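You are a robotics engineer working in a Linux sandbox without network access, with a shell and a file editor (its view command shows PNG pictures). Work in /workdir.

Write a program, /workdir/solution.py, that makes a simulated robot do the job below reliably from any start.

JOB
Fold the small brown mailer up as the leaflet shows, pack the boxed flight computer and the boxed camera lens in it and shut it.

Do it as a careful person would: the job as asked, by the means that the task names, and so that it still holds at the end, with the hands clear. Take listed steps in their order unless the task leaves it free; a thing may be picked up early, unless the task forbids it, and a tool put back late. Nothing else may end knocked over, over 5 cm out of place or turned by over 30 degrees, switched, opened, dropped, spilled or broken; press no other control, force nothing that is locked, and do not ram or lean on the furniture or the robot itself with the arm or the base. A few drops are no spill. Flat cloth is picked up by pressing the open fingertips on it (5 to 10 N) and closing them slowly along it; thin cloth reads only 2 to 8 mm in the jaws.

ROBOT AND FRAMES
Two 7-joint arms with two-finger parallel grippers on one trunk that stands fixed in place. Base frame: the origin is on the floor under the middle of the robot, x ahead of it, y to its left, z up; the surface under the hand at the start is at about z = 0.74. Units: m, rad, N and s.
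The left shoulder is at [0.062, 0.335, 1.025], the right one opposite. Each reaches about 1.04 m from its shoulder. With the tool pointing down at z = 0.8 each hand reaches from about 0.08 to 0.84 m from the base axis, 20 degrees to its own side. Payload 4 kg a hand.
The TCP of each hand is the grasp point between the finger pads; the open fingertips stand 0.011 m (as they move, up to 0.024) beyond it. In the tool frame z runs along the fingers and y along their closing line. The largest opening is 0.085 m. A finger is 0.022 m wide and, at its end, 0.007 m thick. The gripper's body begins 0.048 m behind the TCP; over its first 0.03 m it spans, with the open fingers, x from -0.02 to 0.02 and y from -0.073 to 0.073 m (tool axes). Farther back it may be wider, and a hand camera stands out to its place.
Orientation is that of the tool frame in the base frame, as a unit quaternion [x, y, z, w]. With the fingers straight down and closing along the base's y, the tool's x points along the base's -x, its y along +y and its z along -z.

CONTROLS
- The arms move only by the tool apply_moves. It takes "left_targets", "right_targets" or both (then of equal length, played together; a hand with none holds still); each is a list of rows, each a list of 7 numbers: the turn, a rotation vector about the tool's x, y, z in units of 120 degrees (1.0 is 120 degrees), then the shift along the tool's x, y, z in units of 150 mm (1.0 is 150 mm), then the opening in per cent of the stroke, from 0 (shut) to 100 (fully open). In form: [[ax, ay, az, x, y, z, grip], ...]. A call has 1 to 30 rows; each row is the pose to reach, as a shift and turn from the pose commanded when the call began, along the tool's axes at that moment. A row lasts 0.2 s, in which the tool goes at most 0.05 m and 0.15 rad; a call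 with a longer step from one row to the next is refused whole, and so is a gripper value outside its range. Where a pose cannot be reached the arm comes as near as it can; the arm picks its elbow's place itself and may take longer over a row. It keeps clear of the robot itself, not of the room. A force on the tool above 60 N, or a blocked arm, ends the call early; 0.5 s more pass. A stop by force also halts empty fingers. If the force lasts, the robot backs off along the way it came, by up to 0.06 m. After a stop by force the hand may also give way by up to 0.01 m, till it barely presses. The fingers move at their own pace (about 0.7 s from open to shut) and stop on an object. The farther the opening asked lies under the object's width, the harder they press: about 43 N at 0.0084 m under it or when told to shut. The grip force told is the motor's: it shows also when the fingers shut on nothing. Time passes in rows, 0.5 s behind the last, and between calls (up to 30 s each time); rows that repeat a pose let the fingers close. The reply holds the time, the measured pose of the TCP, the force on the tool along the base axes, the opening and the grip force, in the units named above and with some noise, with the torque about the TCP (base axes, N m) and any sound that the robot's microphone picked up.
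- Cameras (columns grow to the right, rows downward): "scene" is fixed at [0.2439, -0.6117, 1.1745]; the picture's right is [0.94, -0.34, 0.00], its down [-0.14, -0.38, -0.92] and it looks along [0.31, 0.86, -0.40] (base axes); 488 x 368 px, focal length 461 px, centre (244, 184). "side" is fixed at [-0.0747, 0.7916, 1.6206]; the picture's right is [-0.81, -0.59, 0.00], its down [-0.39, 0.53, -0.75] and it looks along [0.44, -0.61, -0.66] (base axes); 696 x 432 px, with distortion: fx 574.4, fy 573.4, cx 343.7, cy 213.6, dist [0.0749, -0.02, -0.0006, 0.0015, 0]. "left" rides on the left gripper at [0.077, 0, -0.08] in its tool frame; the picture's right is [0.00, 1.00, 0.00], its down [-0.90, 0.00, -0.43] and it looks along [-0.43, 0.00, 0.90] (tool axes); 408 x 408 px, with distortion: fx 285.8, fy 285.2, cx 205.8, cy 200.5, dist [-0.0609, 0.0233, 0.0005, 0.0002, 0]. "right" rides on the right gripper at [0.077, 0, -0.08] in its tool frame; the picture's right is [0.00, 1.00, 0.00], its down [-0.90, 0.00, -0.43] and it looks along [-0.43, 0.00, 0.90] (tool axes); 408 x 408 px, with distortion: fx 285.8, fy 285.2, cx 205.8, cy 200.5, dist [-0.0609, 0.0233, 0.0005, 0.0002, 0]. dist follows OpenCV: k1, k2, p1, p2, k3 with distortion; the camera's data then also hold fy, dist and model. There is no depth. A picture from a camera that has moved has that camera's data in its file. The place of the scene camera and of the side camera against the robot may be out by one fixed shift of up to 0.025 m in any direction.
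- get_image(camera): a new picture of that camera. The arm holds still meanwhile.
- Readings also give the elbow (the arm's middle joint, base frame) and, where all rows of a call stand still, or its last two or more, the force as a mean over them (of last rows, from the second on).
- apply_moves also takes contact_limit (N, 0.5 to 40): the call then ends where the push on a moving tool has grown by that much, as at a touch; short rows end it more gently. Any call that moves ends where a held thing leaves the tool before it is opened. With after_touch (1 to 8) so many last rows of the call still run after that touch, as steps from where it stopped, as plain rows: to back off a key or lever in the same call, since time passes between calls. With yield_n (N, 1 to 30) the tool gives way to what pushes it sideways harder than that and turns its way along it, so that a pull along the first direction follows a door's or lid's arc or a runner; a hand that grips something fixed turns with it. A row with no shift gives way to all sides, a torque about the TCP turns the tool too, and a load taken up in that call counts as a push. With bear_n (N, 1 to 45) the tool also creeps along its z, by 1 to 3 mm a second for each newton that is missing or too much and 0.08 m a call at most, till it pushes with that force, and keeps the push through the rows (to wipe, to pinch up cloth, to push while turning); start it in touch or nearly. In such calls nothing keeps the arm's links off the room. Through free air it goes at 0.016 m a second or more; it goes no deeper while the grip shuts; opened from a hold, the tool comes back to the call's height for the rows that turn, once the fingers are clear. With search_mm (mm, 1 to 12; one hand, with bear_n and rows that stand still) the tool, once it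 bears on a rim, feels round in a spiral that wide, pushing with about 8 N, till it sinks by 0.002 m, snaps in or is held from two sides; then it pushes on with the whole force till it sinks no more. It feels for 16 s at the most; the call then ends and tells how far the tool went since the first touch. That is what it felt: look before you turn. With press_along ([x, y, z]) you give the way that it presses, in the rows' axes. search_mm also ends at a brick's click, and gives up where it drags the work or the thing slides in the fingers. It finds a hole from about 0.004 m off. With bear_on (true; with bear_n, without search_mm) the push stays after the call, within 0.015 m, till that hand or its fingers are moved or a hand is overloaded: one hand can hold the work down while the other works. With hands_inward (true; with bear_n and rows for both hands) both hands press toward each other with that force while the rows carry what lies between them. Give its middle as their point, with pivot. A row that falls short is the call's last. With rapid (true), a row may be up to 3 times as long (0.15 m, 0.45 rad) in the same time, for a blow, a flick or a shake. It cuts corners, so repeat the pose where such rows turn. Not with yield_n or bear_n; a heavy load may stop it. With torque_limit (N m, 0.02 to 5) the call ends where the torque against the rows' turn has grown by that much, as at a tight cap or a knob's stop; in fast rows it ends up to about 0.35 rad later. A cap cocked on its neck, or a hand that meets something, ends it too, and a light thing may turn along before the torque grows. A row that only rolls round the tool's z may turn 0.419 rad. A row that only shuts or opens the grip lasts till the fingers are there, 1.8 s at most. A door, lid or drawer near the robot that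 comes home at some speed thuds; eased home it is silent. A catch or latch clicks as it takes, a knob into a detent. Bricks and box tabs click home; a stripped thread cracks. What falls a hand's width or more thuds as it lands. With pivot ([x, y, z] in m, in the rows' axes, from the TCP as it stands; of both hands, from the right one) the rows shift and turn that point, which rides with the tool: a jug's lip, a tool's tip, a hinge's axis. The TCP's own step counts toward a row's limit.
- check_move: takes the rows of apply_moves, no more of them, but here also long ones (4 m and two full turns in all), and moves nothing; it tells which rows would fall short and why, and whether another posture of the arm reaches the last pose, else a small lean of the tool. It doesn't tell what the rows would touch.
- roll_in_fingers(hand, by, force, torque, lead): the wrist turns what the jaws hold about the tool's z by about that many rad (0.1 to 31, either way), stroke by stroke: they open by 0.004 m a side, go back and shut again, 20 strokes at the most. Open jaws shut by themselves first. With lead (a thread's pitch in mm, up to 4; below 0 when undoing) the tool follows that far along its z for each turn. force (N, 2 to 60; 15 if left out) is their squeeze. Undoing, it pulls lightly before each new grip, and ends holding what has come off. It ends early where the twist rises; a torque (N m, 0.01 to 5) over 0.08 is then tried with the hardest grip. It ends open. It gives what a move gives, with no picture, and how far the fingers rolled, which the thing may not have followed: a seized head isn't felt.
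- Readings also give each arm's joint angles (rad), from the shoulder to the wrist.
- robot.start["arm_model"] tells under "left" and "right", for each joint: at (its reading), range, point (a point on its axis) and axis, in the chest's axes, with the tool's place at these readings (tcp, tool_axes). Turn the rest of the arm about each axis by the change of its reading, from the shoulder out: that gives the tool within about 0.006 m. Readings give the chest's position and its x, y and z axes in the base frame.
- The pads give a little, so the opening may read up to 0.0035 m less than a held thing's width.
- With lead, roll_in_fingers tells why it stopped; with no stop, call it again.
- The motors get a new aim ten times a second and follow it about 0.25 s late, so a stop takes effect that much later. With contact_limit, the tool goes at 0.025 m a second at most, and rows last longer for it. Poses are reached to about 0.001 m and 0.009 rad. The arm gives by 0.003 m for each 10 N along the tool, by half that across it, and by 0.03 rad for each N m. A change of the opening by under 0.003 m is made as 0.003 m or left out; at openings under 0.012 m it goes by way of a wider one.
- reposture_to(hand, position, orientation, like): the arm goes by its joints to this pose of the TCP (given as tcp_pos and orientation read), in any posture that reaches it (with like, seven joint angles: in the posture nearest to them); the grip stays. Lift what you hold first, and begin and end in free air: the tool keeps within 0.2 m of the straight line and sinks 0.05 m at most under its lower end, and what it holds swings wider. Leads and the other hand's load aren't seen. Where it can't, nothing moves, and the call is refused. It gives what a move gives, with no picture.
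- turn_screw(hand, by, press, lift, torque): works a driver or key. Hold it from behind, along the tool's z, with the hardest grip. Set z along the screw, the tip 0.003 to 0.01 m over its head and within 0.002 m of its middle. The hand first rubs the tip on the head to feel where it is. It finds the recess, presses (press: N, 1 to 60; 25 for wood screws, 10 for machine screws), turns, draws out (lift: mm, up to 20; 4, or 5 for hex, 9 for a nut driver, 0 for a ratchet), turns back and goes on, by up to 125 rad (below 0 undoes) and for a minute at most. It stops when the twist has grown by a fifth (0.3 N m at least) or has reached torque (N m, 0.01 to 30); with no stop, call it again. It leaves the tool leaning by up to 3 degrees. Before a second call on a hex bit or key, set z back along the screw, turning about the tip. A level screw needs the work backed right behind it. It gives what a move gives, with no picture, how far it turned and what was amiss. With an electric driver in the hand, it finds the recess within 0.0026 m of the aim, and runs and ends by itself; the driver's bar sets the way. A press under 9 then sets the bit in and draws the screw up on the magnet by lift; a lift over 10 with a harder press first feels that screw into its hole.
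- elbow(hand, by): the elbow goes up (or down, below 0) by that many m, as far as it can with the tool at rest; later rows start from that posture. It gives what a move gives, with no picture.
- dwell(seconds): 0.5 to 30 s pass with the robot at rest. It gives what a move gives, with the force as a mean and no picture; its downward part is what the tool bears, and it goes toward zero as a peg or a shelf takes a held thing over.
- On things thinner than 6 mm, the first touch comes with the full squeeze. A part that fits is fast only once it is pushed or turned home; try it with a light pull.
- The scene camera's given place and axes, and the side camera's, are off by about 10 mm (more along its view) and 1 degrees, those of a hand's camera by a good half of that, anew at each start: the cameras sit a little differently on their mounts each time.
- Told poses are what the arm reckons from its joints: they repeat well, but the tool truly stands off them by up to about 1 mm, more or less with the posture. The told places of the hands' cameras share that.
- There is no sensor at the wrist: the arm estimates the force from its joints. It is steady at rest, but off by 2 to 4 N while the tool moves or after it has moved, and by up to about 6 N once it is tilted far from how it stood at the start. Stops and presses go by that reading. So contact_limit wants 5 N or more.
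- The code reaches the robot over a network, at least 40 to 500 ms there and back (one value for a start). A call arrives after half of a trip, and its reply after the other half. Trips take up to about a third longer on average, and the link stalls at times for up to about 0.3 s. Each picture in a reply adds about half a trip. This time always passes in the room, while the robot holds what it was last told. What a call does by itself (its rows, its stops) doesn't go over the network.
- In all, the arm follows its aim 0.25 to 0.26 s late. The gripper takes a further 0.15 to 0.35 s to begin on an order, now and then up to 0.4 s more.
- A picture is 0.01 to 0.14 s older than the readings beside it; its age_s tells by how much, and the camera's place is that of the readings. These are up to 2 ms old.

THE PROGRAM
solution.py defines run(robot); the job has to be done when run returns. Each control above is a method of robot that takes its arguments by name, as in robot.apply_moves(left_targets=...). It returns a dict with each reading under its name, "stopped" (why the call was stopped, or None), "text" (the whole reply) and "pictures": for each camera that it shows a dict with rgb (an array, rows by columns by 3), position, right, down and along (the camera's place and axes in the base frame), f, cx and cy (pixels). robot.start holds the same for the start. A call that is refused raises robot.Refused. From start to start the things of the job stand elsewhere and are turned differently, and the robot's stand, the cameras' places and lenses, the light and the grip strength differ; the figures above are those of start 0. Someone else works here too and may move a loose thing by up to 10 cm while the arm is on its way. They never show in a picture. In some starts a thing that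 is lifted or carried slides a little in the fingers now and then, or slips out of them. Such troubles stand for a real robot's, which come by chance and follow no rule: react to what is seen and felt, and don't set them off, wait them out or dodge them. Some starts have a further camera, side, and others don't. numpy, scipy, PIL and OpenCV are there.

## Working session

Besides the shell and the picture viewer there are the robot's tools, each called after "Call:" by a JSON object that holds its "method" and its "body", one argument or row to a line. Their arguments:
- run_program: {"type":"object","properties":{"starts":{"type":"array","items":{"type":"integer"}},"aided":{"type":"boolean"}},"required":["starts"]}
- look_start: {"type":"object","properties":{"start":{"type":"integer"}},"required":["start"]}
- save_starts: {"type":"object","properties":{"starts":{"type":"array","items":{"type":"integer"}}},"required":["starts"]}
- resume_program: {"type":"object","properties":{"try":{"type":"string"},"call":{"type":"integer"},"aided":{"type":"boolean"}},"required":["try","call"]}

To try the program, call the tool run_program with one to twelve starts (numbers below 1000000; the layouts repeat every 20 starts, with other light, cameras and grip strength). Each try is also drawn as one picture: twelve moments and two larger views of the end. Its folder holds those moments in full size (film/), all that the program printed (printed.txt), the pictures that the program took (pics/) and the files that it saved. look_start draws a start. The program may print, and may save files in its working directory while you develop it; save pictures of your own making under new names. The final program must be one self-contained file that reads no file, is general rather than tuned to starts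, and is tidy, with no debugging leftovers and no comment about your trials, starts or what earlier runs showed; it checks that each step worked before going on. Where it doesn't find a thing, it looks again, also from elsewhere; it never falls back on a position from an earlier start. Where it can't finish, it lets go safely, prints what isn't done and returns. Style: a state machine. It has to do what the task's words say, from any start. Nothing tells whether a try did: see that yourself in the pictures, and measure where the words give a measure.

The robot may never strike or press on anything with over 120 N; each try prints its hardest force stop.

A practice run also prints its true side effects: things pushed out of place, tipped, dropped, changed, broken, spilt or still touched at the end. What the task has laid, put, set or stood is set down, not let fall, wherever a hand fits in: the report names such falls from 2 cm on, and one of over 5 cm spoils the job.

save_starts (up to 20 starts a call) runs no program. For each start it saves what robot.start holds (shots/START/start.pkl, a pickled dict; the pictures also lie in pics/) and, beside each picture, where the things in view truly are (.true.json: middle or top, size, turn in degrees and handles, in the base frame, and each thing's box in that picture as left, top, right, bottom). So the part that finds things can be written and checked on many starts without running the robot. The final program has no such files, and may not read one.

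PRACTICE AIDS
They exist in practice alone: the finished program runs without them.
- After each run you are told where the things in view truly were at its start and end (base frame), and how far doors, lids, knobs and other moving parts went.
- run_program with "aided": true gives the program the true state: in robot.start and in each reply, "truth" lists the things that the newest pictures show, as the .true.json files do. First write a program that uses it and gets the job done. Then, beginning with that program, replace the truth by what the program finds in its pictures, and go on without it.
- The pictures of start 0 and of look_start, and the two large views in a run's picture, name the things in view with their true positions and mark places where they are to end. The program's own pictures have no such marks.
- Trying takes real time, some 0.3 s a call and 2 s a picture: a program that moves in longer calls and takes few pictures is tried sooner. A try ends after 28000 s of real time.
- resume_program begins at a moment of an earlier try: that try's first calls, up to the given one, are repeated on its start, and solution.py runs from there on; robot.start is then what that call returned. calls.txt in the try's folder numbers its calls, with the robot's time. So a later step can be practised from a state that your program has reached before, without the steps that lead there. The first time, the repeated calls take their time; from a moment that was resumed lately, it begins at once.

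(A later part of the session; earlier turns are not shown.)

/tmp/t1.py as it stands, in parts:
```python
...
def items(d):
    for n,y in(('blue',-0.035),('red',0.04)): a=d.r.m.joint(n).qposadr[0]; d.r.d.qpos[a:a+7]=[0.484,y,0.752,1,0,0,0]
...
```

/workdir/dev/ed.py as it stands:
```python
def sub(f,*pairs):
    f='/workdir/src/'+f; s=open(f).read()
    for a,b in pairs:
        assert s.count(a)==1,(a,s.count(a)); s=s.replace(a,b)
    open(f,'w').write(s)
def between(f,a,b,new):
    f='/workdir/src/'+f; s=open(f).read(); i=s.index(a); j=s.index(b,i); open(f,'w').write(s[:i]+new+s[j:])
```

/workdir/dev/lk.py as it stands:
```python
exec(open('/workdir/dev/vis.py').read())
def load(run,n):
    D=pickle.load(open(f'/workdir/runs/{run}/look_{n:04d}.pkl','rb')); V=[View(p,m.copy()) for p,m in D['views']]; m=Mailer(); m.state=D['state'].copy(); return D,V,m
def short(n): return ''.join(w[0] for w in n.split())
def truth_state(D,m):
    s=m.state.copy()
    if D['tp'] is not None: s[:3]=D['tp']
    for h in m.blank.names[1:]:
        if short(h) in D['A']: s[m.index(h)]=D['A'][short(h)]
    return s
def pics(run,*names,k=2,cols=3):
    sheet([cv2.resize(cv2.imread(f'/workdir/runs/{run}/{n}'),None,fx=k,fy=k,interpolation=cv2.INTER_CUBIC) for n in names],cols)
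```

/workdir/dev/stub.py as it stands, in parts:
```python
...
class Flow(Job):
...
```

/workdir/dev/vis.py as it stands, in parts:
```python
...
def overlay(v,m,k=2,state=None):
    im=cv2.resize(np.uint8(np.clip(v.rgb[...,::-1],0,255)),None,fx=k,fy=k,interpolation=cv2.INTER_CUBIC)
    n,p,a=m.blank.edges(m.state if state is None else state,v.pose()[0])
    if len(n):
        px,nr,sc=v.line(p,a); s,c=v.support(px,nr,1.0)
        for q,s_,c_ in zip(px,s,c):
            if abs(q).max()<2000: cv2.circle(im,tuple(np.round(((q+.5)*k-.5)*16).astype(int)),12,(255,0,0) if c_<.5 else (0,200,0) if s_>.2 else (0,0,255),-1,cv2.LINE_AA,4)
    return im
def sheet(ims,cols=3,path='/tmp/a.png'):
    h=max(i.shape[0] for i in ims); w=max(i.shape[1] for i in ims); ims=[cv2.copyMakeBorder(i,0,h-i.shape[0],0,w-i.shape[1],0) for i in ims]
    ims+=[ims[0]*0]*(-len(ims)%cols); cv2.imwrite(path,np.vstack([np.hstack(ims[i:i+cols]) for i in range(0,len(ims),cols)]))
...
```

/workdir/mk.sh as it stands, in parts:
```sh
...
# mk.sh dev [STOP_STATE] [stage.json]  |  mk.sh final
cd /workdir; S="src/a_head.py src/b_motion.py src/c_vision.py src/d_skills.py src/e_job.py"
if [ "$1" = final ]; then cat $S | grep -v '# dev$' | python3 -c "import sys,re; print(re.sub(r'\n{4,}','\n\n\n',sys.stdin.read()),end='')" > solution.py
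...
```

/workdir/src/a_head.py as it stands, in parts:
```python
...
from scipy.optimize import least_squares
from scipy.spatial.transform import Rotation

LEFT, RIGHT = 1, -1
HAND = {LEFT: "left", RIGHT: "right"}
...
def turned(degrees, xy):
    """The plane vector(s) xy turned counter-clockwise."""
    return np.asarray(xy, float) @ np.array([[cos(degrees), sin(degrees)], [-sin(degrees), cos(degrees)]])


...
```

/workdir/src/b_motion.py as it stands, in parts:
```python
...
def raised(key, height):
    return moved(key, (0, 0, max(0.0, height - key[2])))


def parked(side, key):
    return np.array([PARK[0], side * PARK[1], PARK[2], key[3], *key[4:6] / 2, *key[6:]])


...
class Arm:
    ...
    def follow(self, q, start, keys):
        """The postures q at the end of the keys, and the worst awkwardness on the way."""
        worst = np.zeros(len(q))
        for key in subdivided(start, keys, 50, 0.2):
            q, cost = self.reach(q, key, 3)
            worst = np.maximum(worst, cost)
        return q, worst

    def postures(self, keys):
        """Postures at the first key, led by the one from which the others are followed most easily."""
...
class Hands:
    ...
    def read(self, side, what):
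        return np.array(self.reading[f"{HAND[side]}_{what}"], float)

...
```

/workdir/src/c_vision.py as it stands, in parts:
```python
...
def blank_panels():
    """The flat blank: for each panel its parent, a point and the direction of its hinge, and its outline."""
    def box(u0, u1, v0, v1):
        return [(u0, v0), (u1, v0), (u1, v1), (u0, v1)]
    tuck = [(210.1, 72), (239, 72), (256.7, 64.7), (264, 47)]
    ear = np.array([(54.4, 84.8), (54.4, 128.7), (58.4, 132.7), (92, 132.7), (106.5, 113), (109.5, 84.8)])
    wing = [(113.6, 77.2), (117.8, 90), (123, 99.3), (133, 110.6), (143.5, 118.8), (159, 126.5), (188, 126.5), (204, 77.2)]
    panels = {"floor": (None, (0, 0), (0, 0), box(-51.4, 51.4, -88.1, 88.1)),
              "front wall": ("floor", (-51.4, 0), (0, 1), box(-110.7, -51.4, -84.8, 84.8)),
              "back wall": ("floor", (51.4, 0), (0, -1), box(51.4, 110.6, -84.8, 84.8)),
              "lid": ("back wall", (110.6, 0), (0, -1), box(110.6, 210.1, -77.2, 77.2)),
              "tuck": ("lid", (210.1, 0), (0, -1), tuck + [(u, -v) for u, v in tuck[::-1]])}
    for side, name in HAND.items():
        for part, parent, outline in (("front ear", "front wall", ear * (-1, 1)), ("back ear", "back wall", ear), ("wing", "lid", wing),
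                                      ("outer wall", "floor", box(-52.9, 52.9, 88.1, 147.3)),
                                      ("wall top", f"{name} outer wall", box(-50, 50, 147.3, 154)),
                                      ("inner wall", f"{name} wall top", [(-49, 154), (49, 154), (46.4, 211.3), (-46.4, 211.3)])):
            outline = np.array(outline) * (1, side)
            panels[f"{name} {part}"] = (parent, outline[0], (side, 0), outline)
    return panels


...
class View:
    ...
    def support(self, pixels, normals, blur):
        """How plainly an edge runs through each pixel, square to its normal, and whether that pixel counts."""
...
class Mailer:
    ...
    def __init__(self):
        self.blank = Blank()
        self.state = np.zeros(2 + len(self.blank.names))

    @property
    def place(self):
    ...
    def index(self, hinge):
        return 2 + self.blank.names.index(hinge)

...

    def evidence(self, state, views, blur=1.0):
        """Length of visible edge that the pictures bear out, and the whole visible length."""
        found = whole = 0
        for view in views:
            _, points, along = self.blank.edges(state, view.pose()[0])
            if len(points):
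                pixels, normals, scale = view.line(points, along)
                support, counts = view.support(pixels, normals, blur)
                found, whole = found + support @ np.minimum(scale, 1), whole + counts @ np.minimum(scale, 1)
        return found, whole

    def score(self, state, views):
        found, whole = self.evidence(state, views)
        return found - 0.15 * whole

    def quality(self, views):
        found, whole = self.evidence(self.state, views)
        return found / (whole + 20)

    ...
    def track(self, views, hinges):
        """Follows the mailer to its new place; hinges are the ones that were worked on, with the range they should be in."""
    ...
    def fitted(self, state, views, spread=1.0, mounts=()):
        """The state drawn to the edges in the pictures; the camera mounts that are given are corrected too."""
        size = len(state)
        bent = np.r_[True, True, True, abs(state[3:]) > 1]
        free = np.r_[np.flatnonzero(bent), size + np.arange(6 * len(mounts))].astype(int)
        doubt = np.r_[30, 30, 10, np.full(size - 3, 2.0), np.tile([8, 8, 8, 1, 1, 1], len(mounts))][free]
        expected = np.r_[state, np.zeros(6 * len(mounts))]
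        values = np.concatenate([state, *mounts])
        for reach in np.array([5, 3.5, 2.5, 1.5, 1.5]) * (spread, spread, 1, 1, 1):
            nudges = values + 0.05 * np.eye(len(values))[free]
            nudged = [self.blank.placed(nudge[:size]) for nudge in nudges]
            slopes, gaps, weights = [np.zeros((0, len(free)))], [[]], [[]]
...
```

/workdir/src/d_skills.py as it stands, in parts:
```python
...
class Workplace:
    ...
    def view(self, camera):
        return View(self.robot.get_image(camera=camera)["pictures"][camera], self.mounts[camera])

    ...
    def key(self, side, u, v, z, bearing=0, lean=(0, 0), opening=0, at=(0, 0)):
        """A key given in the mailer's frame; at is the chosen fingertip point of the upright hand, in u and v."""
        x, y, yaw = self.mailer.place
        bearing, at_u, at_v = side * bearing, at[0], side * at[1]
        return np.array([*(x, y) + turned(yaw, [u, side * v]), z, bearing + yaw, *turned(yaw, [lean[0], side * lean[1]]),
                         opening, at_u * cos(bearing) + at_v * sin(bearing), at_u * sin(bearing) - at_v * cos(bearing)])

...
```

Call:
{"method": "run_program", "body": {
  "starts": [6],
  "aided": true
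}}

```text
start 6: the program ran to its end; ended at 211 s after 109 calls; force stops 0; side effects: none; picture: runs/043_start6/film.png
truly, at the start (base frame, m): small brown mailer middle [0.428, 0.009, 0.741], turned -82.0 degrees; boxed flight computer middle [0.388, 0.304, 0.748], turned -28.0 degrees; small brown mailer inside top [0.432, 0.01, 0.743], turned -82.0 degrees; boxed camera lens middle [0.397, -0.291, 0.748], turned 134.0 degrees; small brown mailer right inner wall middle [0.453, -0.172, 0.741], turned to -0.0 degrees (shut 90.0, open 0.0); small brown mailer right wall top middle [0.448, -0.14, 0.741], turned to -0.0 degrees (shut 90.0, open 0.0); small brown mailer right back ear middle [0.521, -0.086, 0.741], turned to 0.0 degrees (shut 90.0, open 0.0); small brown mailer right outer wall middle [0.444, -0.108, 0.741], turned to -0.0 degrees (shut 90.0, open 0.0); small brown mailer right lid wing middle [0.6, -0.067, 0.741], turned to 0.0 degrees (shut 90.0, open 0.0); small brown mailer right front ear middle [0.364, -0.108, 0.741], turned to -0.0 degrees (shut 90.0, open 0.0); small brown mailer back wall middle [0.508, 0.02, 0.741], turned to -0.0 degrees (shut 90.0, open 0.0); small brown mailer left inner wall middle [0.404, 0.191, 0.741], turned to -0.0 degrees (shut 90.0, open 0.0); small brown mailer left wall top middle [0.408, 0.159, 0.741], turned to -0.0 degrees (shut 90.0, open 0.0); small brown mailer lid middle [0.587, 0.031, 0.741], turned to -0.0 degrees (shut 90.0, open 0.0); small brown mailer left outer wall middle [0.412, 0.126, 0.741], turned to -0.0 degrees (shut 90.0, open 0.0); small brown mailer left back ear middle [0.493, 0.127, 0.741], turned to 0.0 degrees (shut 90.0, open 0.0)
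truly, at the end (base frame, m): small brown mailer middle [0.319, 0.013, 0.742], turned -108.0 degrees; boxed flight computer middle [0.388, 0.304, 0.748], turned -28.0 degrees; small brown mailer inside top [0.322, 0.012, 0.743], turned -108.0 degrees; boxed camera lens middle [0.397, -0.291, 0.748], turned 134.0 degrees; small brown mailer right outer wall middle [0.281, -0.099, 0.742], turned to 0.2 degrees (shut 90.0, open 0.0); small brown mailer left outer wall middle [0.356, 0.125, 0.742], turned to 0.0 degrees (shut 90.0, open 0.0); small brown mailer right front ear middle [0.209, -0.064, 0.742], turned to 0.3 degrees (shut 90.0, open 0.0); small brown mailer right wall top middle [0.271, -0.13, 0.742], turned to -0.1 degrees (shut 90.0, open 0.0); small brown mailer left front ear middle [0.277, 0.14, 0.742], turned to 0.2 degrees (shut 90.0, open 0.0); small brown mailer left wall top middle [0.366, 0.156, 0.742], turned to -0.1 degrees (shut 90.0, open 0.0); small brown mailer front wall middle [0.242, 0.038, 0.742], turned to 0.1 degrees (shut 90.0, open 0.0); small brown mailer right back ear middle [0.36, -0.114, 0.742], turned to 0.3 degrees (shut 90.0, open 0.0); small brown mailer left back ear middle [0.428, 0.09, 0.742], turned to 0.3 degrees (shut 90.0, open 0.0); small brown mailer right inner wall middle [0.261, -0.161, 0.742], turned to 0.1 degrees (shut 90.0, open 0.0); small brown mailer left inner wall middle [0.376, 0.186, 0.742], turned to 0.1 degrees (shut 90.0, open 0.0); small brown mailer back wall middle [0.396, -0.013, 0.741], turned to 0.0 degrees (shut 90.0, open 0.0)
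truly, parts that move: small brown mailer right inner wall turns from 90 (shut) to 0 (open) degrees: -0 at the start, -0 to 0.5 on the way, 0.1 at the end; small brown mailer right wall top turns from 90 (shut) to 0 (open) degrees: -0 at the start, -0.5 to 0.3 on the way, -0.1 at the end; small brown mailer right back ear turns from 90 (shut) to 0 (open) degrees: 0 at the start, 0 to 0.3 on the way, 0.3 at the end; small brown mailer right outer wall turns from 90 (shut) to 0 (open) degrees: -0 at the start, -0 to 0.2 on the way, 0.2 at the end; small brown mailer right lid wing turns from 90 (shut) to 0 (open) degrees: 0 at the start, 0 to 0.2 on the way, 0.2 at the end; small brown mailer right front ear turns from 90 (shut) to 0 (open) degrees: -0 at the start, -0 to 0.3 on the way, 0.3 at the end; small brown mailer back wall turns from 90 (shut) to 0 (open) degrees: -0 at the start, -0 to -0 on the way, 0 at the end; small brown mailer left inner wall turns from 90 (shut) to 0 (open) degrees: -0 at the start, -0 to 0.6 on the way, 0.1 at the end
first [-45.   0.   0.] [-33.  -1.  -1.] [ 2.  1. 12.] [ 5. -3. 11.]
B [  0.   0. -25.] [  0.    2.  -17.3] [-6.  0. 11.] [ 5. -3. 11.]
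6N [ 0.  0. 25.] [ 0.  -2.  14.3] [ 1. -1.  4.] [-2. -1.  7.]
25N [  0.   0. -25.] [  1.    2.  -17.6] [-12.   1.  28.] [10. -3. 26.]
fast [ 0.  0. 25.] [-1. -1. 16.] [ 3.  0. 14.] [-5. -1. 15.]
slow [  0.   0. -25.] [  2.    1.  -17.7] [-6.  1. 11.] [ 3. -4. 12.]
open [ 0.  0. 25.] [-3. -3. 19.] [ 6. -1. 11.] [-3. -2. 10.]
nospin [  0.   0. -25.] [ -1.    2.  -14.7] [-6.  2. 12.] [ 5. -2. 11.]
lean [ 0.  0. 25.] [-23.   -7.   11.8] [ 6.  0. 20.] [ 0. -1.  4.]
R120 [  0.   0. -25.] [  0.    1.  -15.4] [-7.  1. 12.] [ 4. -2. 12.]
R200 [ 0.  0. 25.] [-2.  -2.  16.7] [ 4.  2. 13.] [-4. -1. 10.]
diag [  0.   0. -25.] [  2.2  -4.2 -21.1] [-3.  4. 12.] [ 2. -8. 15.]
x [-40.   0.   0.] [-30.   1.   1.] [10.  0. 26.] [10. -2. 24.]
xlean [40.  0.  0.] [ 0.   0.  -0.3] [-4. -1.  8.] [-2. -3.  5.]
xfloor [-40.   0.   0.] [-25.    0.    0.3] [ 3. -0. 10.] [ 5. -1.  9.]
```

```bash
cd /workdir; grep -v ' lag ' runs/042_start9/printed.txt | sed -n '/== SHUT call 877/,/^891/p' | cut -c1-200; cat > dev/reach.py <<'E'
import sys; sys.argv=sys.argv[:1]
exec(open('/workdir/dev/stub.py').read())
f=Flow(9,703); print(f.hands.arm[1].low,f.hands.arm[1].high)
hinge, edge, start = np.array([52.5, 60.7]), np.array([0.0, 99.5]), 0
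for side in (RIGHT,):
 for B in (90,-90):
  for x in (420,440,460,480,500,520):
    o=[]
    for y,yaw in ((0,0),(0,5),(0,-5),(-30,0),(30,0)):
        f.mailer.state[:3]=x,y,yaw
        def near_pad(bend, opening, angle):
            u, z = hinge + turned(angle, edge + turned(bend, (1.5, 31)))
            return f.key(side, u, 0, z, bearing=B, lean=(18 - angle, 0), opening=opening, at=(-opening / 2, 0))
        def far_pad(angle, opening, lean):
            u, z = hinge + turned(angle, (1.5, 76))
            return f.key(side, u, 0, z, bearing=B, lean=(lean, 0), opening=opening, at=(opening / 2, 0))
        bend = [near_pad(b, 39, start) for b in range(45, 121, 25)]
        swing = [near_pad(120, 31, a) for a in (0,20,40,64)]
        press = [far_pad(a, 46, np.interp(a, [68, 88], [-22, 10])) for a in (70,88)]
        q,c=f.hands.arm[side].postures([parked(side,bend[0]),raised(bend[0],230),*bend,*swing,*press]); o.append(round(c[0],1))
        if not y and not yaw: qq=f.hands.arm[side].follow(q[:1],parked(side,bend[0]),[raised(bend[0],230),*bend,*swing])[0][0]; q0=q[0]
    print(side,B,x,*o,q0,qq)
E
python3 dev/reach.py
```

```text
== SHUT call 877 t1980.3 real 2629 cpu 132
    878 right awkward 3.04 12.4
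885 look [493   4   2] err [-0.8  3.4 -0.4] q0.64   lbe99/89 rw101/94
888   wedge [ 27  -2 148] F[-1 -1  4] w31 box[ 2 -2  0] bw89 fw90 l2 lw96 rw94 t114
Could not shut the lid: the right hand was held up (out of reach).
891   failed  box[ 4 -2  0] bw91 fw90 l56 lw96 rw94 t116
[-3.05 -2.2  -3.05  0.03 -3.05 -2.04 -3.05] [3.05 2.2  3.05 2.53 3.05 2.04 3.05]
-1 90 420 0.9 1.0 0.8 1.0 0.9 [-0.61  0.54 -1.07  1.49 -2.74 -1.53  1.09] [ 1.06  0.69 -0.31  2.2  -1.53 -0.96 -1.18]
-1 90 440 1.0 1.1 0.9 1.0 1.2 [-0.61  0.54 -1.07  1.49 -2.74 -1.53  1.09] [ 1.01  0.69 -0.3   2.18 -1.5  -0.93 -1.15]
-1 90 460 1.2 1.5 1.0 1.0 1.7 [-0.61  0.54 -1.07  1.49 -2.74 -1.53  1.09] [ 0.97  0.7  -0.29  2.16 -1.47 -0.91 -1.12]
-1 90 480 1.8 2.3 1.4 1.4 2.9 [-0.6   0.54 -1.05  1.49 -2.74 -1.53  1.1 ] [ 0.94  0.7  -0.26  2.13 -1.44 -0.87 -1.08]
-1 90 500 3.2 4.7 2.4 2.1 17.8 [ 0.31  0.34  0.38  1.52 -0.12  1.46 -1.49] [ 1.73  0.91  0.98  2.13 -0.01 -0.02 -2.7 ]
-1 90 520 20.1 29.9 8.9 3.6 24.6 [-0.61  0.54 -1.07  1.49 -2.74 -1.53  1.09] [ 0.86  0.72 -0.25  2.07 -1.4  -0.83 -1.01]
-1 -90 420 0.8 0.9 0.7 0.9 0.8 [-0.7   0.72 -1.4   1.49  0.6   1.64  0.89] [ 0.86  0.76 -0.6   2.19  1.65  1.16 -1.16]
-1 -90 440 0.8 0.9 0.7 0.8 0.8 [-0.62  0.55 -1.08  1.49  0.41  1.54  1.09] [ 1.    0.69 -0.31  2.18  1.64  0.94 -1.14]
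-1 -90 460 0.9 1.1 0.7 0.8 1.2 [-0.52  0.47 -0.87  1.49  0.3   1.49  1.2 ] [ 1.12  0.67 -0.08  2.16  1.65  0.78 -1.13]
-1 -90 480 1.3 1.8 1.0 1.0 2.4 [-0.34  0.39 -0.56  1.5   0.18  1.46  1.34] [ 1.42  0.7   0.4   2.15  1.64  0.47 -1.14]
-1 -90 500 2.7 4.5 1.8 1.6 17.8 [-0.13  0.35 -0.24  1.51  0.07  1.45  1.45] [ 1.75  0.92  1.01  2.13  1.04 -0.03 -0.61]
-1 -90 520 20.0 30.0 8.5 3.6 25.1 [-0.53  0.47 -0.89  1.49  0.31  1.5   1.19] [ 1.01  0.69 -0.03  2.07  1.71  0.69 -1.04]
```

```bash
cd /workdir; cat >> dev/lk.py <<'E'
def scan(D,V,m,h,rng):
    s=truth_state(D,m) if 0 else m.state.copy(); o=[]
    for a in rng:
        s[m.index(h)]=a; o.append([m.score(s,[v]) for v in V])
    return np.array(o)
E
python3 - <<'E'
exec(open('dev/lk.py').read())
D,V,m=load('042_start7',685); r=np.arange(-10,131,6); o=scan(D,V,m,'right wing',r); print(r); print((o-o.min(0)).T.round().astype(int))
m['right wing']=94
sheet([overlay(v,m)[100:700,:820] for v in V]+[np.uint8(cv2.resize(V[1].rgb[...,::-1],None,fx=2,fy=2))[100:700]],2)
D,V,m=load('042_start4',717); o=scan(D,V,m,'right wing',r); print((o-o.min(0)).T.round().astype(int))
E
```

```text
[-10  -4   2   8  14  20  26  32  38  44  50  56  62  68  74  80  86  92  98 104 110 116 122 128]
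[[ 0  0  0  0  0  0  0  0  0  0  0  0  0  0  0  0  0  0  0  0  0  0  0  0]
 [ 0  4  4  3  2  2 29 24  9  9 11 13 14 14 17 20 23 24 26 23 18 14 21 19]
 [ 2  1  1  1  0  0  2  1  1  0  0  0  0  1  1  2  1  1  2  3  2  1  1  2]]
[[ 0  0  0  0  0  0  0  0  0  0  0  0  0  0  0  0  0  0  0  0  0  0  0  0]
 [ 1  0  0  0  1  2 12 29 29 15 14 15 16 17 17 20 22 27 31 29 25 22 18 26]
 [ 0  0  0  0  2  4 19 26 22 14 10 10 11 13 15 18 22 24 25 24 22 20 19 25]]
```

View /tmp/a.png

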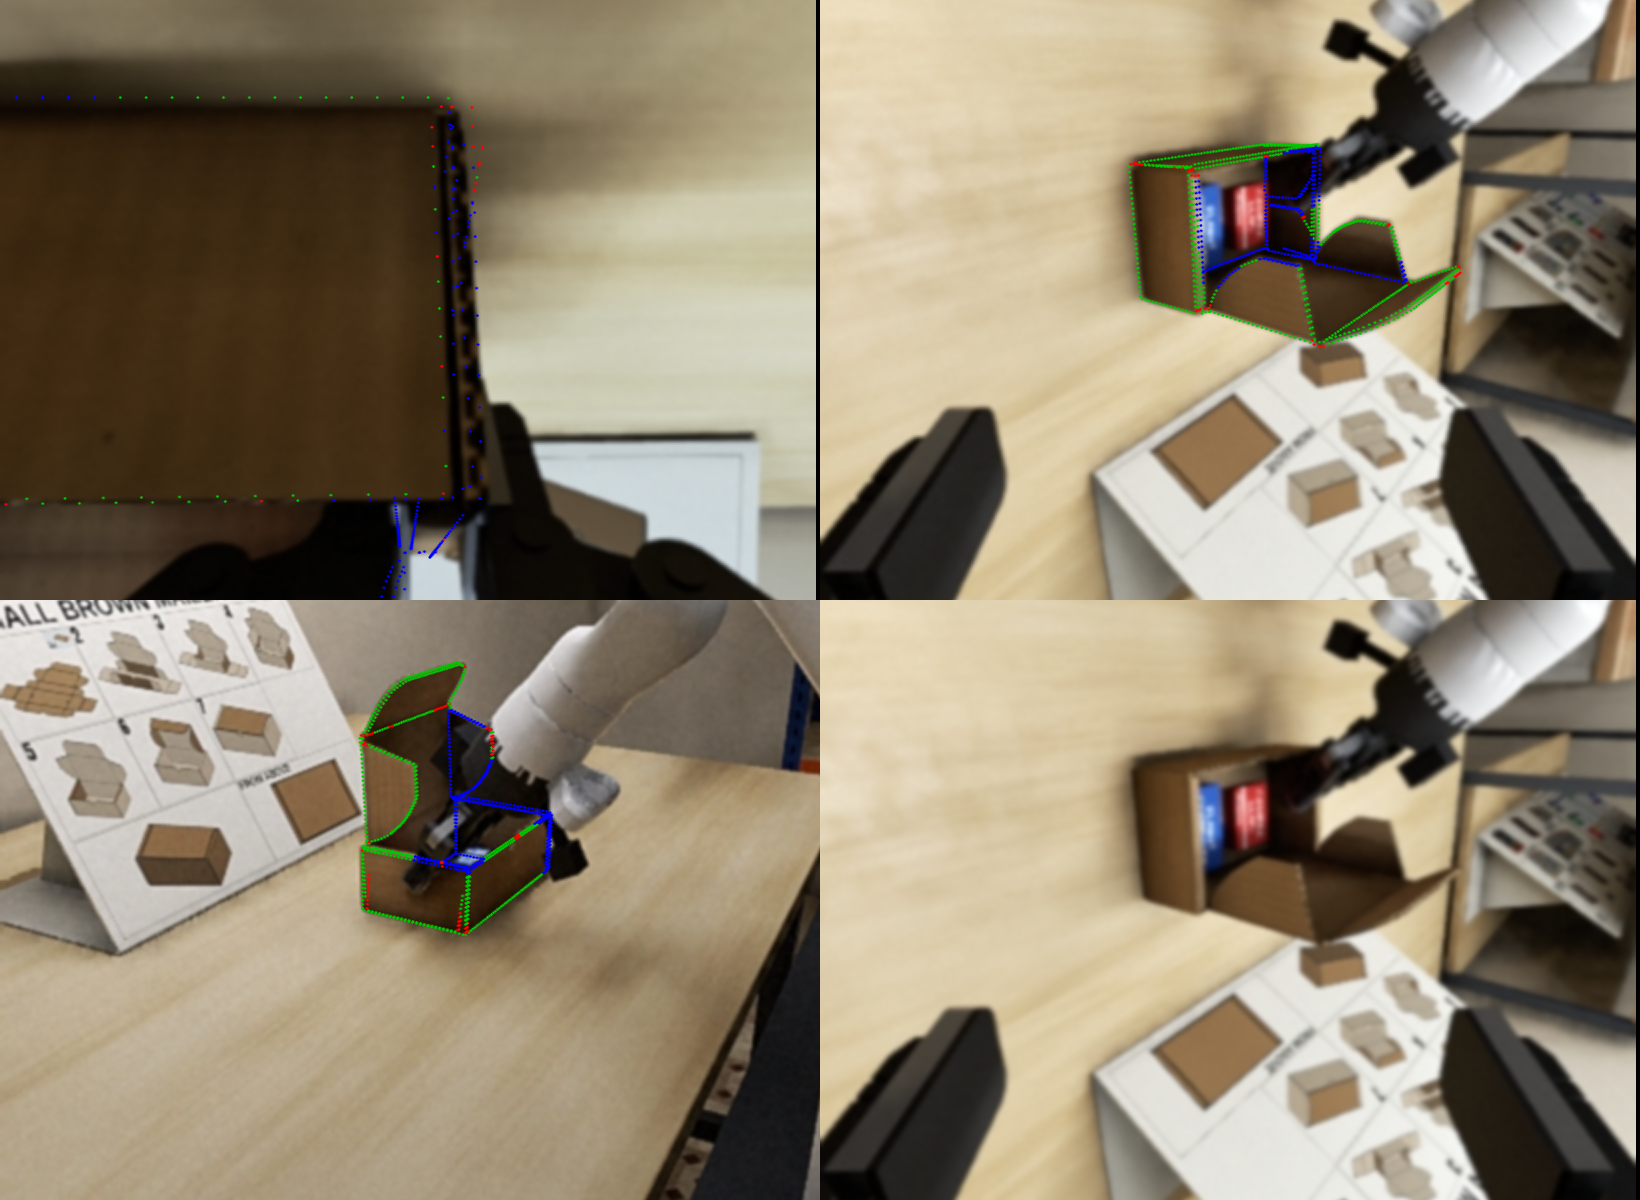

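```bash
cd /workdir; cat > dev/regress.py <<'E'
"""Replays saved looks through the present tracker: python3 dev/regress.py RUN..."""
exec(open('/workdir/dev/lk.py').read())
import os
def one(run):
    out=[]; errs=[]; m=None
    for f in sorted(glob.glob(f'/workdir/runs/{run}/look_*.pkl')):
        n=int(f[-8:-4]); D,V,m0=load(run,n); A=D['A']
        if D['prev'] is None: m=m0; continue
        if D['prev'][m.index('back wall')]<20 and not D['what']: m.state=m0.state; continue
        what=dict(D['what'] or {})
        for side,name in HAND.items():
            if f'{name} wall top' in what:
                m.latch(side); what={k:v for k,v in what.items() if 'outer' in k}
        if 'front wall' in what and 'back wall' not in what and len(V)>3 or what.get('front wall')==(25,50): what={'front wall':what['front wall']}
        t=time.time(); m.track(V,what); t=time.time()-t
        e=m.place-D['tp'] if D['tp'] is not None else np.zeros(3); e0=m0.place-D['tp'] if D['tp'] is not None else e; errs.append(np.r_[e,e0])
        bad=' '.join(f"{short(h)}{m[h]:.0f}/{A.get(short(h),np.nan):.0f}" for h in m.blank.names[1:] if (h in what and short(h) not in A) or (short(h) in A and abs(A[short(h)]-m[h])>5))
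        if bad or abs(e).max()>2.5: out.append(f"  {n} {len(V)}v {e.round(1)} q{m.quality(V):.2f} {bad}")
    errs=np.array(errs); print(run,'rms',np.sqrt((errs**2).mean(0)),'max',abs(errs).max(0)); print('\n'.join(out))
for r in sys.argv[1:]: one(r)
E
python3 - <<'E'
exec(open('/workdir/dev/ed.py').read())
sub('c_vision.py',
('''        self.state = np.zeros(2 + len(self.blank.names))
''','''        self.state = np.zeros(2 + len(self.blank.names))
        self.locked = np.zeros(len(self.state), bool)
'''),
('''    def evidence(self, state, views, blur=1.0):
        """Length of visible edge that the pictures bear out, and the whole visible length."""''',
'''    def latch(self, side):
        """Notes that a side wall has clicked home, which fixes it and the ears in it."""
        for part in ("outer wall", "wall top", "inner wall", "front ear", "back ear"):
            self[f"{HAND[side]} {part}"] = 90
            self.locked[self.index(f"{HAND[side]} {part}")] = True

    def evidence(self, state, views):
        """Length of visible edge that the pictures bear out, and the whole; edges that fall together count once."""'''),
('''                support, counts = view.support(pixels, normals, blur)
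                found, whole = found + support @ np.minimum(scale, 1), whole + counts @ np.minimum(scale, 1)
''','''                support, counts = view.support(pixels, normals, 1.0)
                crowding = np.exp(-cdist(pixels, pixels, "sqeuclidean") / 10) @ scale
                length = scale / np.maximum(crowding, 1)
                found, whole = found + support @ length, whole + counts @ length
'''),
('bent = np.r_[True, True, True, abs(state[3:]) > 1]','bent = np.r_[True, True, True, abs(state[3:]) > 1] & ~self.locked'))
sub('a_head.py',('from scipy.spatial.transform','from scipy.spatial.distance import cdist\nfrom scipy.spatial.transform'))
exec(open('dev/lk.py').read())
for r,n in(('042_start7',685),('042_start4',717)):
    D,V,m=load(r,n); rr=np.arange(-10,131,6); o=scan(D,V,m,'right wing',rr); print((o-o.min(0)).T.round().astype(int)[1:], m.quality(V))
E
export OMP_NUM_THREADS=1 OPENBLAS_NUM_THREADS=1; (python3 dev/regress.py 042_start6 042_start9 > /tmp/r1 2>&1 &  python3 dev/regress.py 042_start7 042_start4 > /tmp/r2 2>&1; wait); cat /tmp/r1 /tmp/r2
```

```text
[[ 0  2  1  1  1  1  9  8  5  5  6  7  8  8  9 10 11 12 13 12 10  8  7  6]
 [ 1  1  1  0  0  0  1  1  1  0  0  0  0  1  1  1  1  1  1  1  1  1  1  1]] 0.6322215310084911
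[[ 0  0  0  0  0  1  6  9  9  7  7  8  8  9  9 10 11 13 14 14 12 11 10  9]
 [ 0  0  0  0  0  1  6  7  6  5  5  5  5  6  7  8  9 10 10 10 10 10 10 10]] 0.5608839854204006
numpy/_core/fromnumeric.py:3860: RuntimeWarning: Mean of empty slice.
  return _methods._mean(a, axis=axis, dtype=dtype,
numpy/_core/_methods.py:144: RuntimeWarning: invalid value encountered in divide
  ret = ret.dtype.type(ret / rcount)
numpy/_core/_methods.py:136: RuntimeWarning: invalid value encountered in divide
  ret = um.true_divide(
042_start6 rms [1.3 2.2 0.5 1.4 2.4 0.4] max [4.  4.6 0.9 4.1 5.4 0.8]
  142 3v [ 0.2 -0.9  0.1] q0.56 bw50/nan
  197 3v [ 0.5 -0.1  0. ] q0.56 fw92/nan
  220 3v [ 0.3 -0.7  0.8] q0.62 bw91/nan
  227 3v [-0.4 -3.   0.8] q0.51 
  247 3v [ 0.7 -3.3  0.2] q0.51 
  292 3v [ 4.  -4.6 -0.5] q0.54 fw83/89
  354 3v [ 2.7 -1.7 -0.1] q0.60 fw84/89 rfe85/95
  403 3v [-0.2 -3.3 -0.1] q0.66 
  429 3v [-0.2 -4.2 -0.1] q0.66 
  443 3v [-0.4 -3.   0.3] q0.64 
  454 3v [-0.5 -2.7  0.1] q0.68 
  505 3v [ 1.8  1.6 -0.3] q0.68 rw97/nan
  528 3v [ 1.7  3.  -0.1] q0.56 
  551 3v [ 0.7 -0.7  0.7] q0.68 l92/nan
042_start9 rms [1.2 1.6 0.3 1.1 1.7 0.4] max [3.1 4.4 1.1 2.8 5.8 1.2]
  233 8v [-0.7  1.2 -0.1] q0.55 bw0/nan t0/nan
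  317 8v [-0.8  1.4  0. ] q0.56 bw0/nan t52/nan
  359 3v [-0.5  2.   0.2] q0.59 bw49/nan
  426 8v [-1.4  1.6  0.3] q0.55 fw4/nan
  475 8v [-0.5  1.3 -0.2] q0.54 fw22/nan
  481 3v [-1.2  1.5 -0.2] q0.46 fw22/36
  524 8v [-0.4  1.6 -0.1] q0.55 fw30/nan
  537 3v [-3.1 -0.6 -0.4] q0.46 
  551 3v [-1.1  0.7  0.1] q0.62 fw92/nan
  573 3v [-0.4  1.6 -0. ] q0.65 bw90/nan lbe-17/nan
  601 3v [2.  2.5 1. ] q0.57 lbe96/90
  647 3v [1.5 4.4 1.1] q0.55 
  860 3v [-0.3  2.4 -0.2] q0.56 rw98/nan
  885 3v [-0.6  2.8 -0.5] q0.64 
  918 8v [ 0.   0.5 -0.1] q0.67 l28/nan
  944 3v [-0.5  0.4  0.1] q0.68 l52/nan
  975 8v [ 0.1 -0.   0.2] q0.70 l50/nan lw102/96
  983 3v [-0.3  1.3 -0.3] q0.62 lw103/96
  1002 3v [-0.9  1.  -0.3] q0.65 l52/nan lw103/96
  1033 8v [-0.6  0.4 -0.2] q0.69 l52/nan lw106/96
  1040 3v [-0.8  1.7 -0.4] q0.62 lw106/96
  1059 3v [-0.1 -0.  -0.1] q0.63 l52/nan lw107/96
042_start7 rms [1.4 0.9 0.4 1.3 1.  0.3] max [2.6 2.7 1.5 2.6 2.8 1.1]
  104 3v [-1.8  0.3 -0.1] q0.58 bw48/nan
  189 8v [-2.3 -0.8  0.2] q0.57 fw0/nan
  236 8v [-2.6 -0.4 -0.2] q0.58 fw0/nan
  293 8v [-1.9 -0.5 -0.1] q0.57 fw50/nan
  302 3v [-1.4  2.7  0.2] q0.51 
  336 3v [-1.5  0.1 -0.3] q0.62 fw93/nan
  358 3v [-1.1 -0.1  0.2] q0.66 bw90/nan
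  663 3v [-1.3 -0.2 -0.4] q0.71 lw100/95
  685 3v [-2.   0.3 -1.5] q0.65 rw98/nan
042_start4 rms [0.7 1.4 0.2 0.7 1.3 0.3] max [2.  2.7 0.6 2.  2.6 0.6]
  174 8v [-0.1 -1.6  0. ] q0.57 bw0/nan t49/nan
  217 3v [-1.  -1.   0.1] q0.61 bw49/nan t34/nan
  226 3v [ 0.  -2.6  0.1] q0.53 
  286 8v [-0.9 -1.6 -0.1] q0.62 fw-2/nan
  339 8v [-0.8 -1.3  0.2] q0.60 fw0/nan
  347 3v [-0.  -1.3 -0. ] q0.57 fw0/8
  390 8v [-0.4 -1.7  0.1] q0.60 fw44/nan
  404 3v [-0.9 -2.7 -0.1] q0.60 
  417 3v [ 0.2 -1.8 -0. ] q0.61 fw89/nan
  440 3v [ 0.  -0.6 -0.5] q0.64 bw90/nan
  470 3v [-1.1  0.4  0.2] q0.62 lbe94/89
  717 3v [-0.5 -0.2  0.4] q0.59 rw100/nan
  800 3v [-0.7 -0.4 -0.2] q0.67 l105/92
```

```bash
cd /workdir; python3 - <<'E'
exec(open('dev/lk.py').read())
D,V,m=load('042_start9',475); m['left front ear']=m['right front ear']=0
r=np.arange(0,60,4); o=scan(D,V,m,'front wall',r); print(r); print((o-o.min(0)).T.round().astype(int), o.sum(1).round())
m['front wall']=36
sheet([overlay(V[i],m)[100:700,100:750] for i in (0,1,2,3,5,6)],3)
for run,ns in(('042_start6',(220,247,292,403,429,454,505,551)),('042_start9',(573,601,647,860)),('042_start7',(358,637,663))):
  for n in ns:
    D,V,m=load(run,n); s=truth_state(D,m)
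    for side in HAND:
        if m[HAND[side]+' outer wall']>60: m.state=s; m.latch(side); s=m.state
    print(run,n,*[(m.fitted(s,v)[:3]-s[:3]).round(1) for v in (V[:1],V[1:2],V[:2],V[2:],V)], V[2].mount.round(1))
E
```

```text
[ 0  4  8 12 16 20 24 28 32 36 40 44 48 52 56]
[[ 8  9 11 12 14 15 15 16 14 14 17 14  6  2  0]
 [ 8 14 24 33 36 34 32 32 23 19 27 19  4  0  0]
 [ 0  5  9 11 12 12 13 25 26 26 23 17 11  7  4]
 [ 6  6  5  5  5  5  5 11 12 12 11  9  5  1  0]
 [ 7  8 10 12 14 15 15 17 15 16 18 12  4  1  0]
 [ 6 11 22 33 36 33 31 38 37 30 39 22  4  0  0]
 [ 0  4  9 12 14 16 17 31 31 29 23 16 10  7  5]
 [ 6  5  5  5  5  5  6 13 14 14 13 10  4  1  0]] [572. 593. 625. 654. 667. 666. 664. 714. 704. 691. 702. 648. 578. 550. 539.]
042_start6 220 [-0.8  0.4  0.2] [ 3.5 -0.8 -0.1] [ 0.6 -0.6  1. ] [ 1.3 -1.1 -0.1] [ 0.5 -0.7  0.7] [ 3.7 18.4 -1.5 -0.5 -0.3  0.7]
042_start6 247 [ 0.1 -0.2 -0. ] [ 8.9 -7.4 -4.6] [ 0.1 -0.3 -0. ] [ 0.7 -1.2 -0.2] [ 0.3 -1.4  0.1] [ 3.7 18.4 -1.5 -0.5 -0.3  0.7]
042_start6 292 [-0.2  1.5 -0.1] [ 4.9 -3.7 -0.6] [ 5.3 -1.5 -0.6] [ 0.8 -0.9 -0.6] [ 3.  -1.2 -0.3] [ 3.7 18.4 -1.5 -0.5 -0.3  0.7]
042_start6 403 [-2.6  0.2 -0.4] [ 4.2 -4.4  0.1] [ 1.8 -4.5  0.6] [ 1.  -0.1 -0.1] [ 0.1 -3.5  0. ] [ 3.7 18.4 -1.5 -0.5 -0.3  0.7]
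042_start6 429 [-1.8 -0.7 -0.4] [ 4.6 -4.6  0.1] [ 1.9 -5.1  0.4] [ 1.3 -0.   0.1] [ 0.4 -3.9 -0. ] [ 3.7 18.4 -1.5 -0.5 -0.3  0.7]
042_start6 454 [-1.1 -1.4 -0.4] [-0.5 -2.6  0.3] [-0.6 -2.3  0.1] [ 1.2 -0.5  0.1] [-0.2 -2.6  0.1] [ 3.7 18.4 -1.5 -0.5 -0.3  0.7]
042_start6 505 [-7.7  2.2  0.6] [2.7 0.4 0.1] [2.9 1.  0. ] [ 0.2 -0.4  0.1] [ 1.6  0.6 -0. ] [ 3.7 18.4 -1.5 -0.5 -0.3  0.7]
042_start6 551 [-1.6 -0.4 -0.6] [ 3.  -0.9 -0. ] [ 0.9 -0.5  0.6] [ 0.6 -1.6  0.8] [ 1.  -0.6  0.8] [ 3.7 18.4 -1.5 -0.5 -0.3  0.7]
042_start9 573 [0.2 1.6 0.5] [-0.5  0.9 -0.1] [-0.5  1.7 -0. ] [0.3 2.3 0.4] [-0.3  2.3  0.1] [-5.9 17.2 -3.9 -0.   0.5 -0.5]
042_start9 601 [0.7 1.9 0.9] [ 2.4  1.3 -0.5] [0.8 2.3 0.9] [1.3 0.4 0.6] [1.  2.2 0.8] [-5.9 17.2 -3.9 -0.   0.5 -0.5]
042_start9 647 [ 1.6  2.4 -0.9] [0.1 1.8 0.4] [1.  3.6 0.3] [0.9 0.9 0.6] [0.4 2.  0.4] [-5.9 17.2 -3.9 -0.   0.5 -0.5]
042_start9 860 [13.2 -0.2  0.2] [-0.1  3.   0.2] [-0.2  3.   0.2] [-0.1  0.6 -0.7] [-0.1  2.2 -0.3] [-5.9 17.2 -3.9 -0.   0.5 -0.5]
042_start7 358 [-1.7  0.   0.1] [-0.5  0.   0. ] [-1.2 -0.   0.3] [-0.1  0.1  0.1] [-1.1  0.4  0.3] [-2.7 19.6  7.5  1.7 -0.7  0.9]
042_start7 637 [-1.8 -1.9 -0.4] [-0.9  1.1 -0.5] [-1.9 -1.  -0.3] [-0.9  0.1 -0.4] [-1.4 -0.5 -0.3] [-2.7 19.6  7.5  1.7 -0.7  0.9]
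042_start7 663 [-1.4 -2.3 -0.4] [-2.   0.6 -0.8] [-1.7 -0.9 -0.4] [-0.2 -0.8 -0.5] [-1.2 -0.4 -0.4] [-2.7 19.6  7.5  1.7 -0.7  0.9]
```

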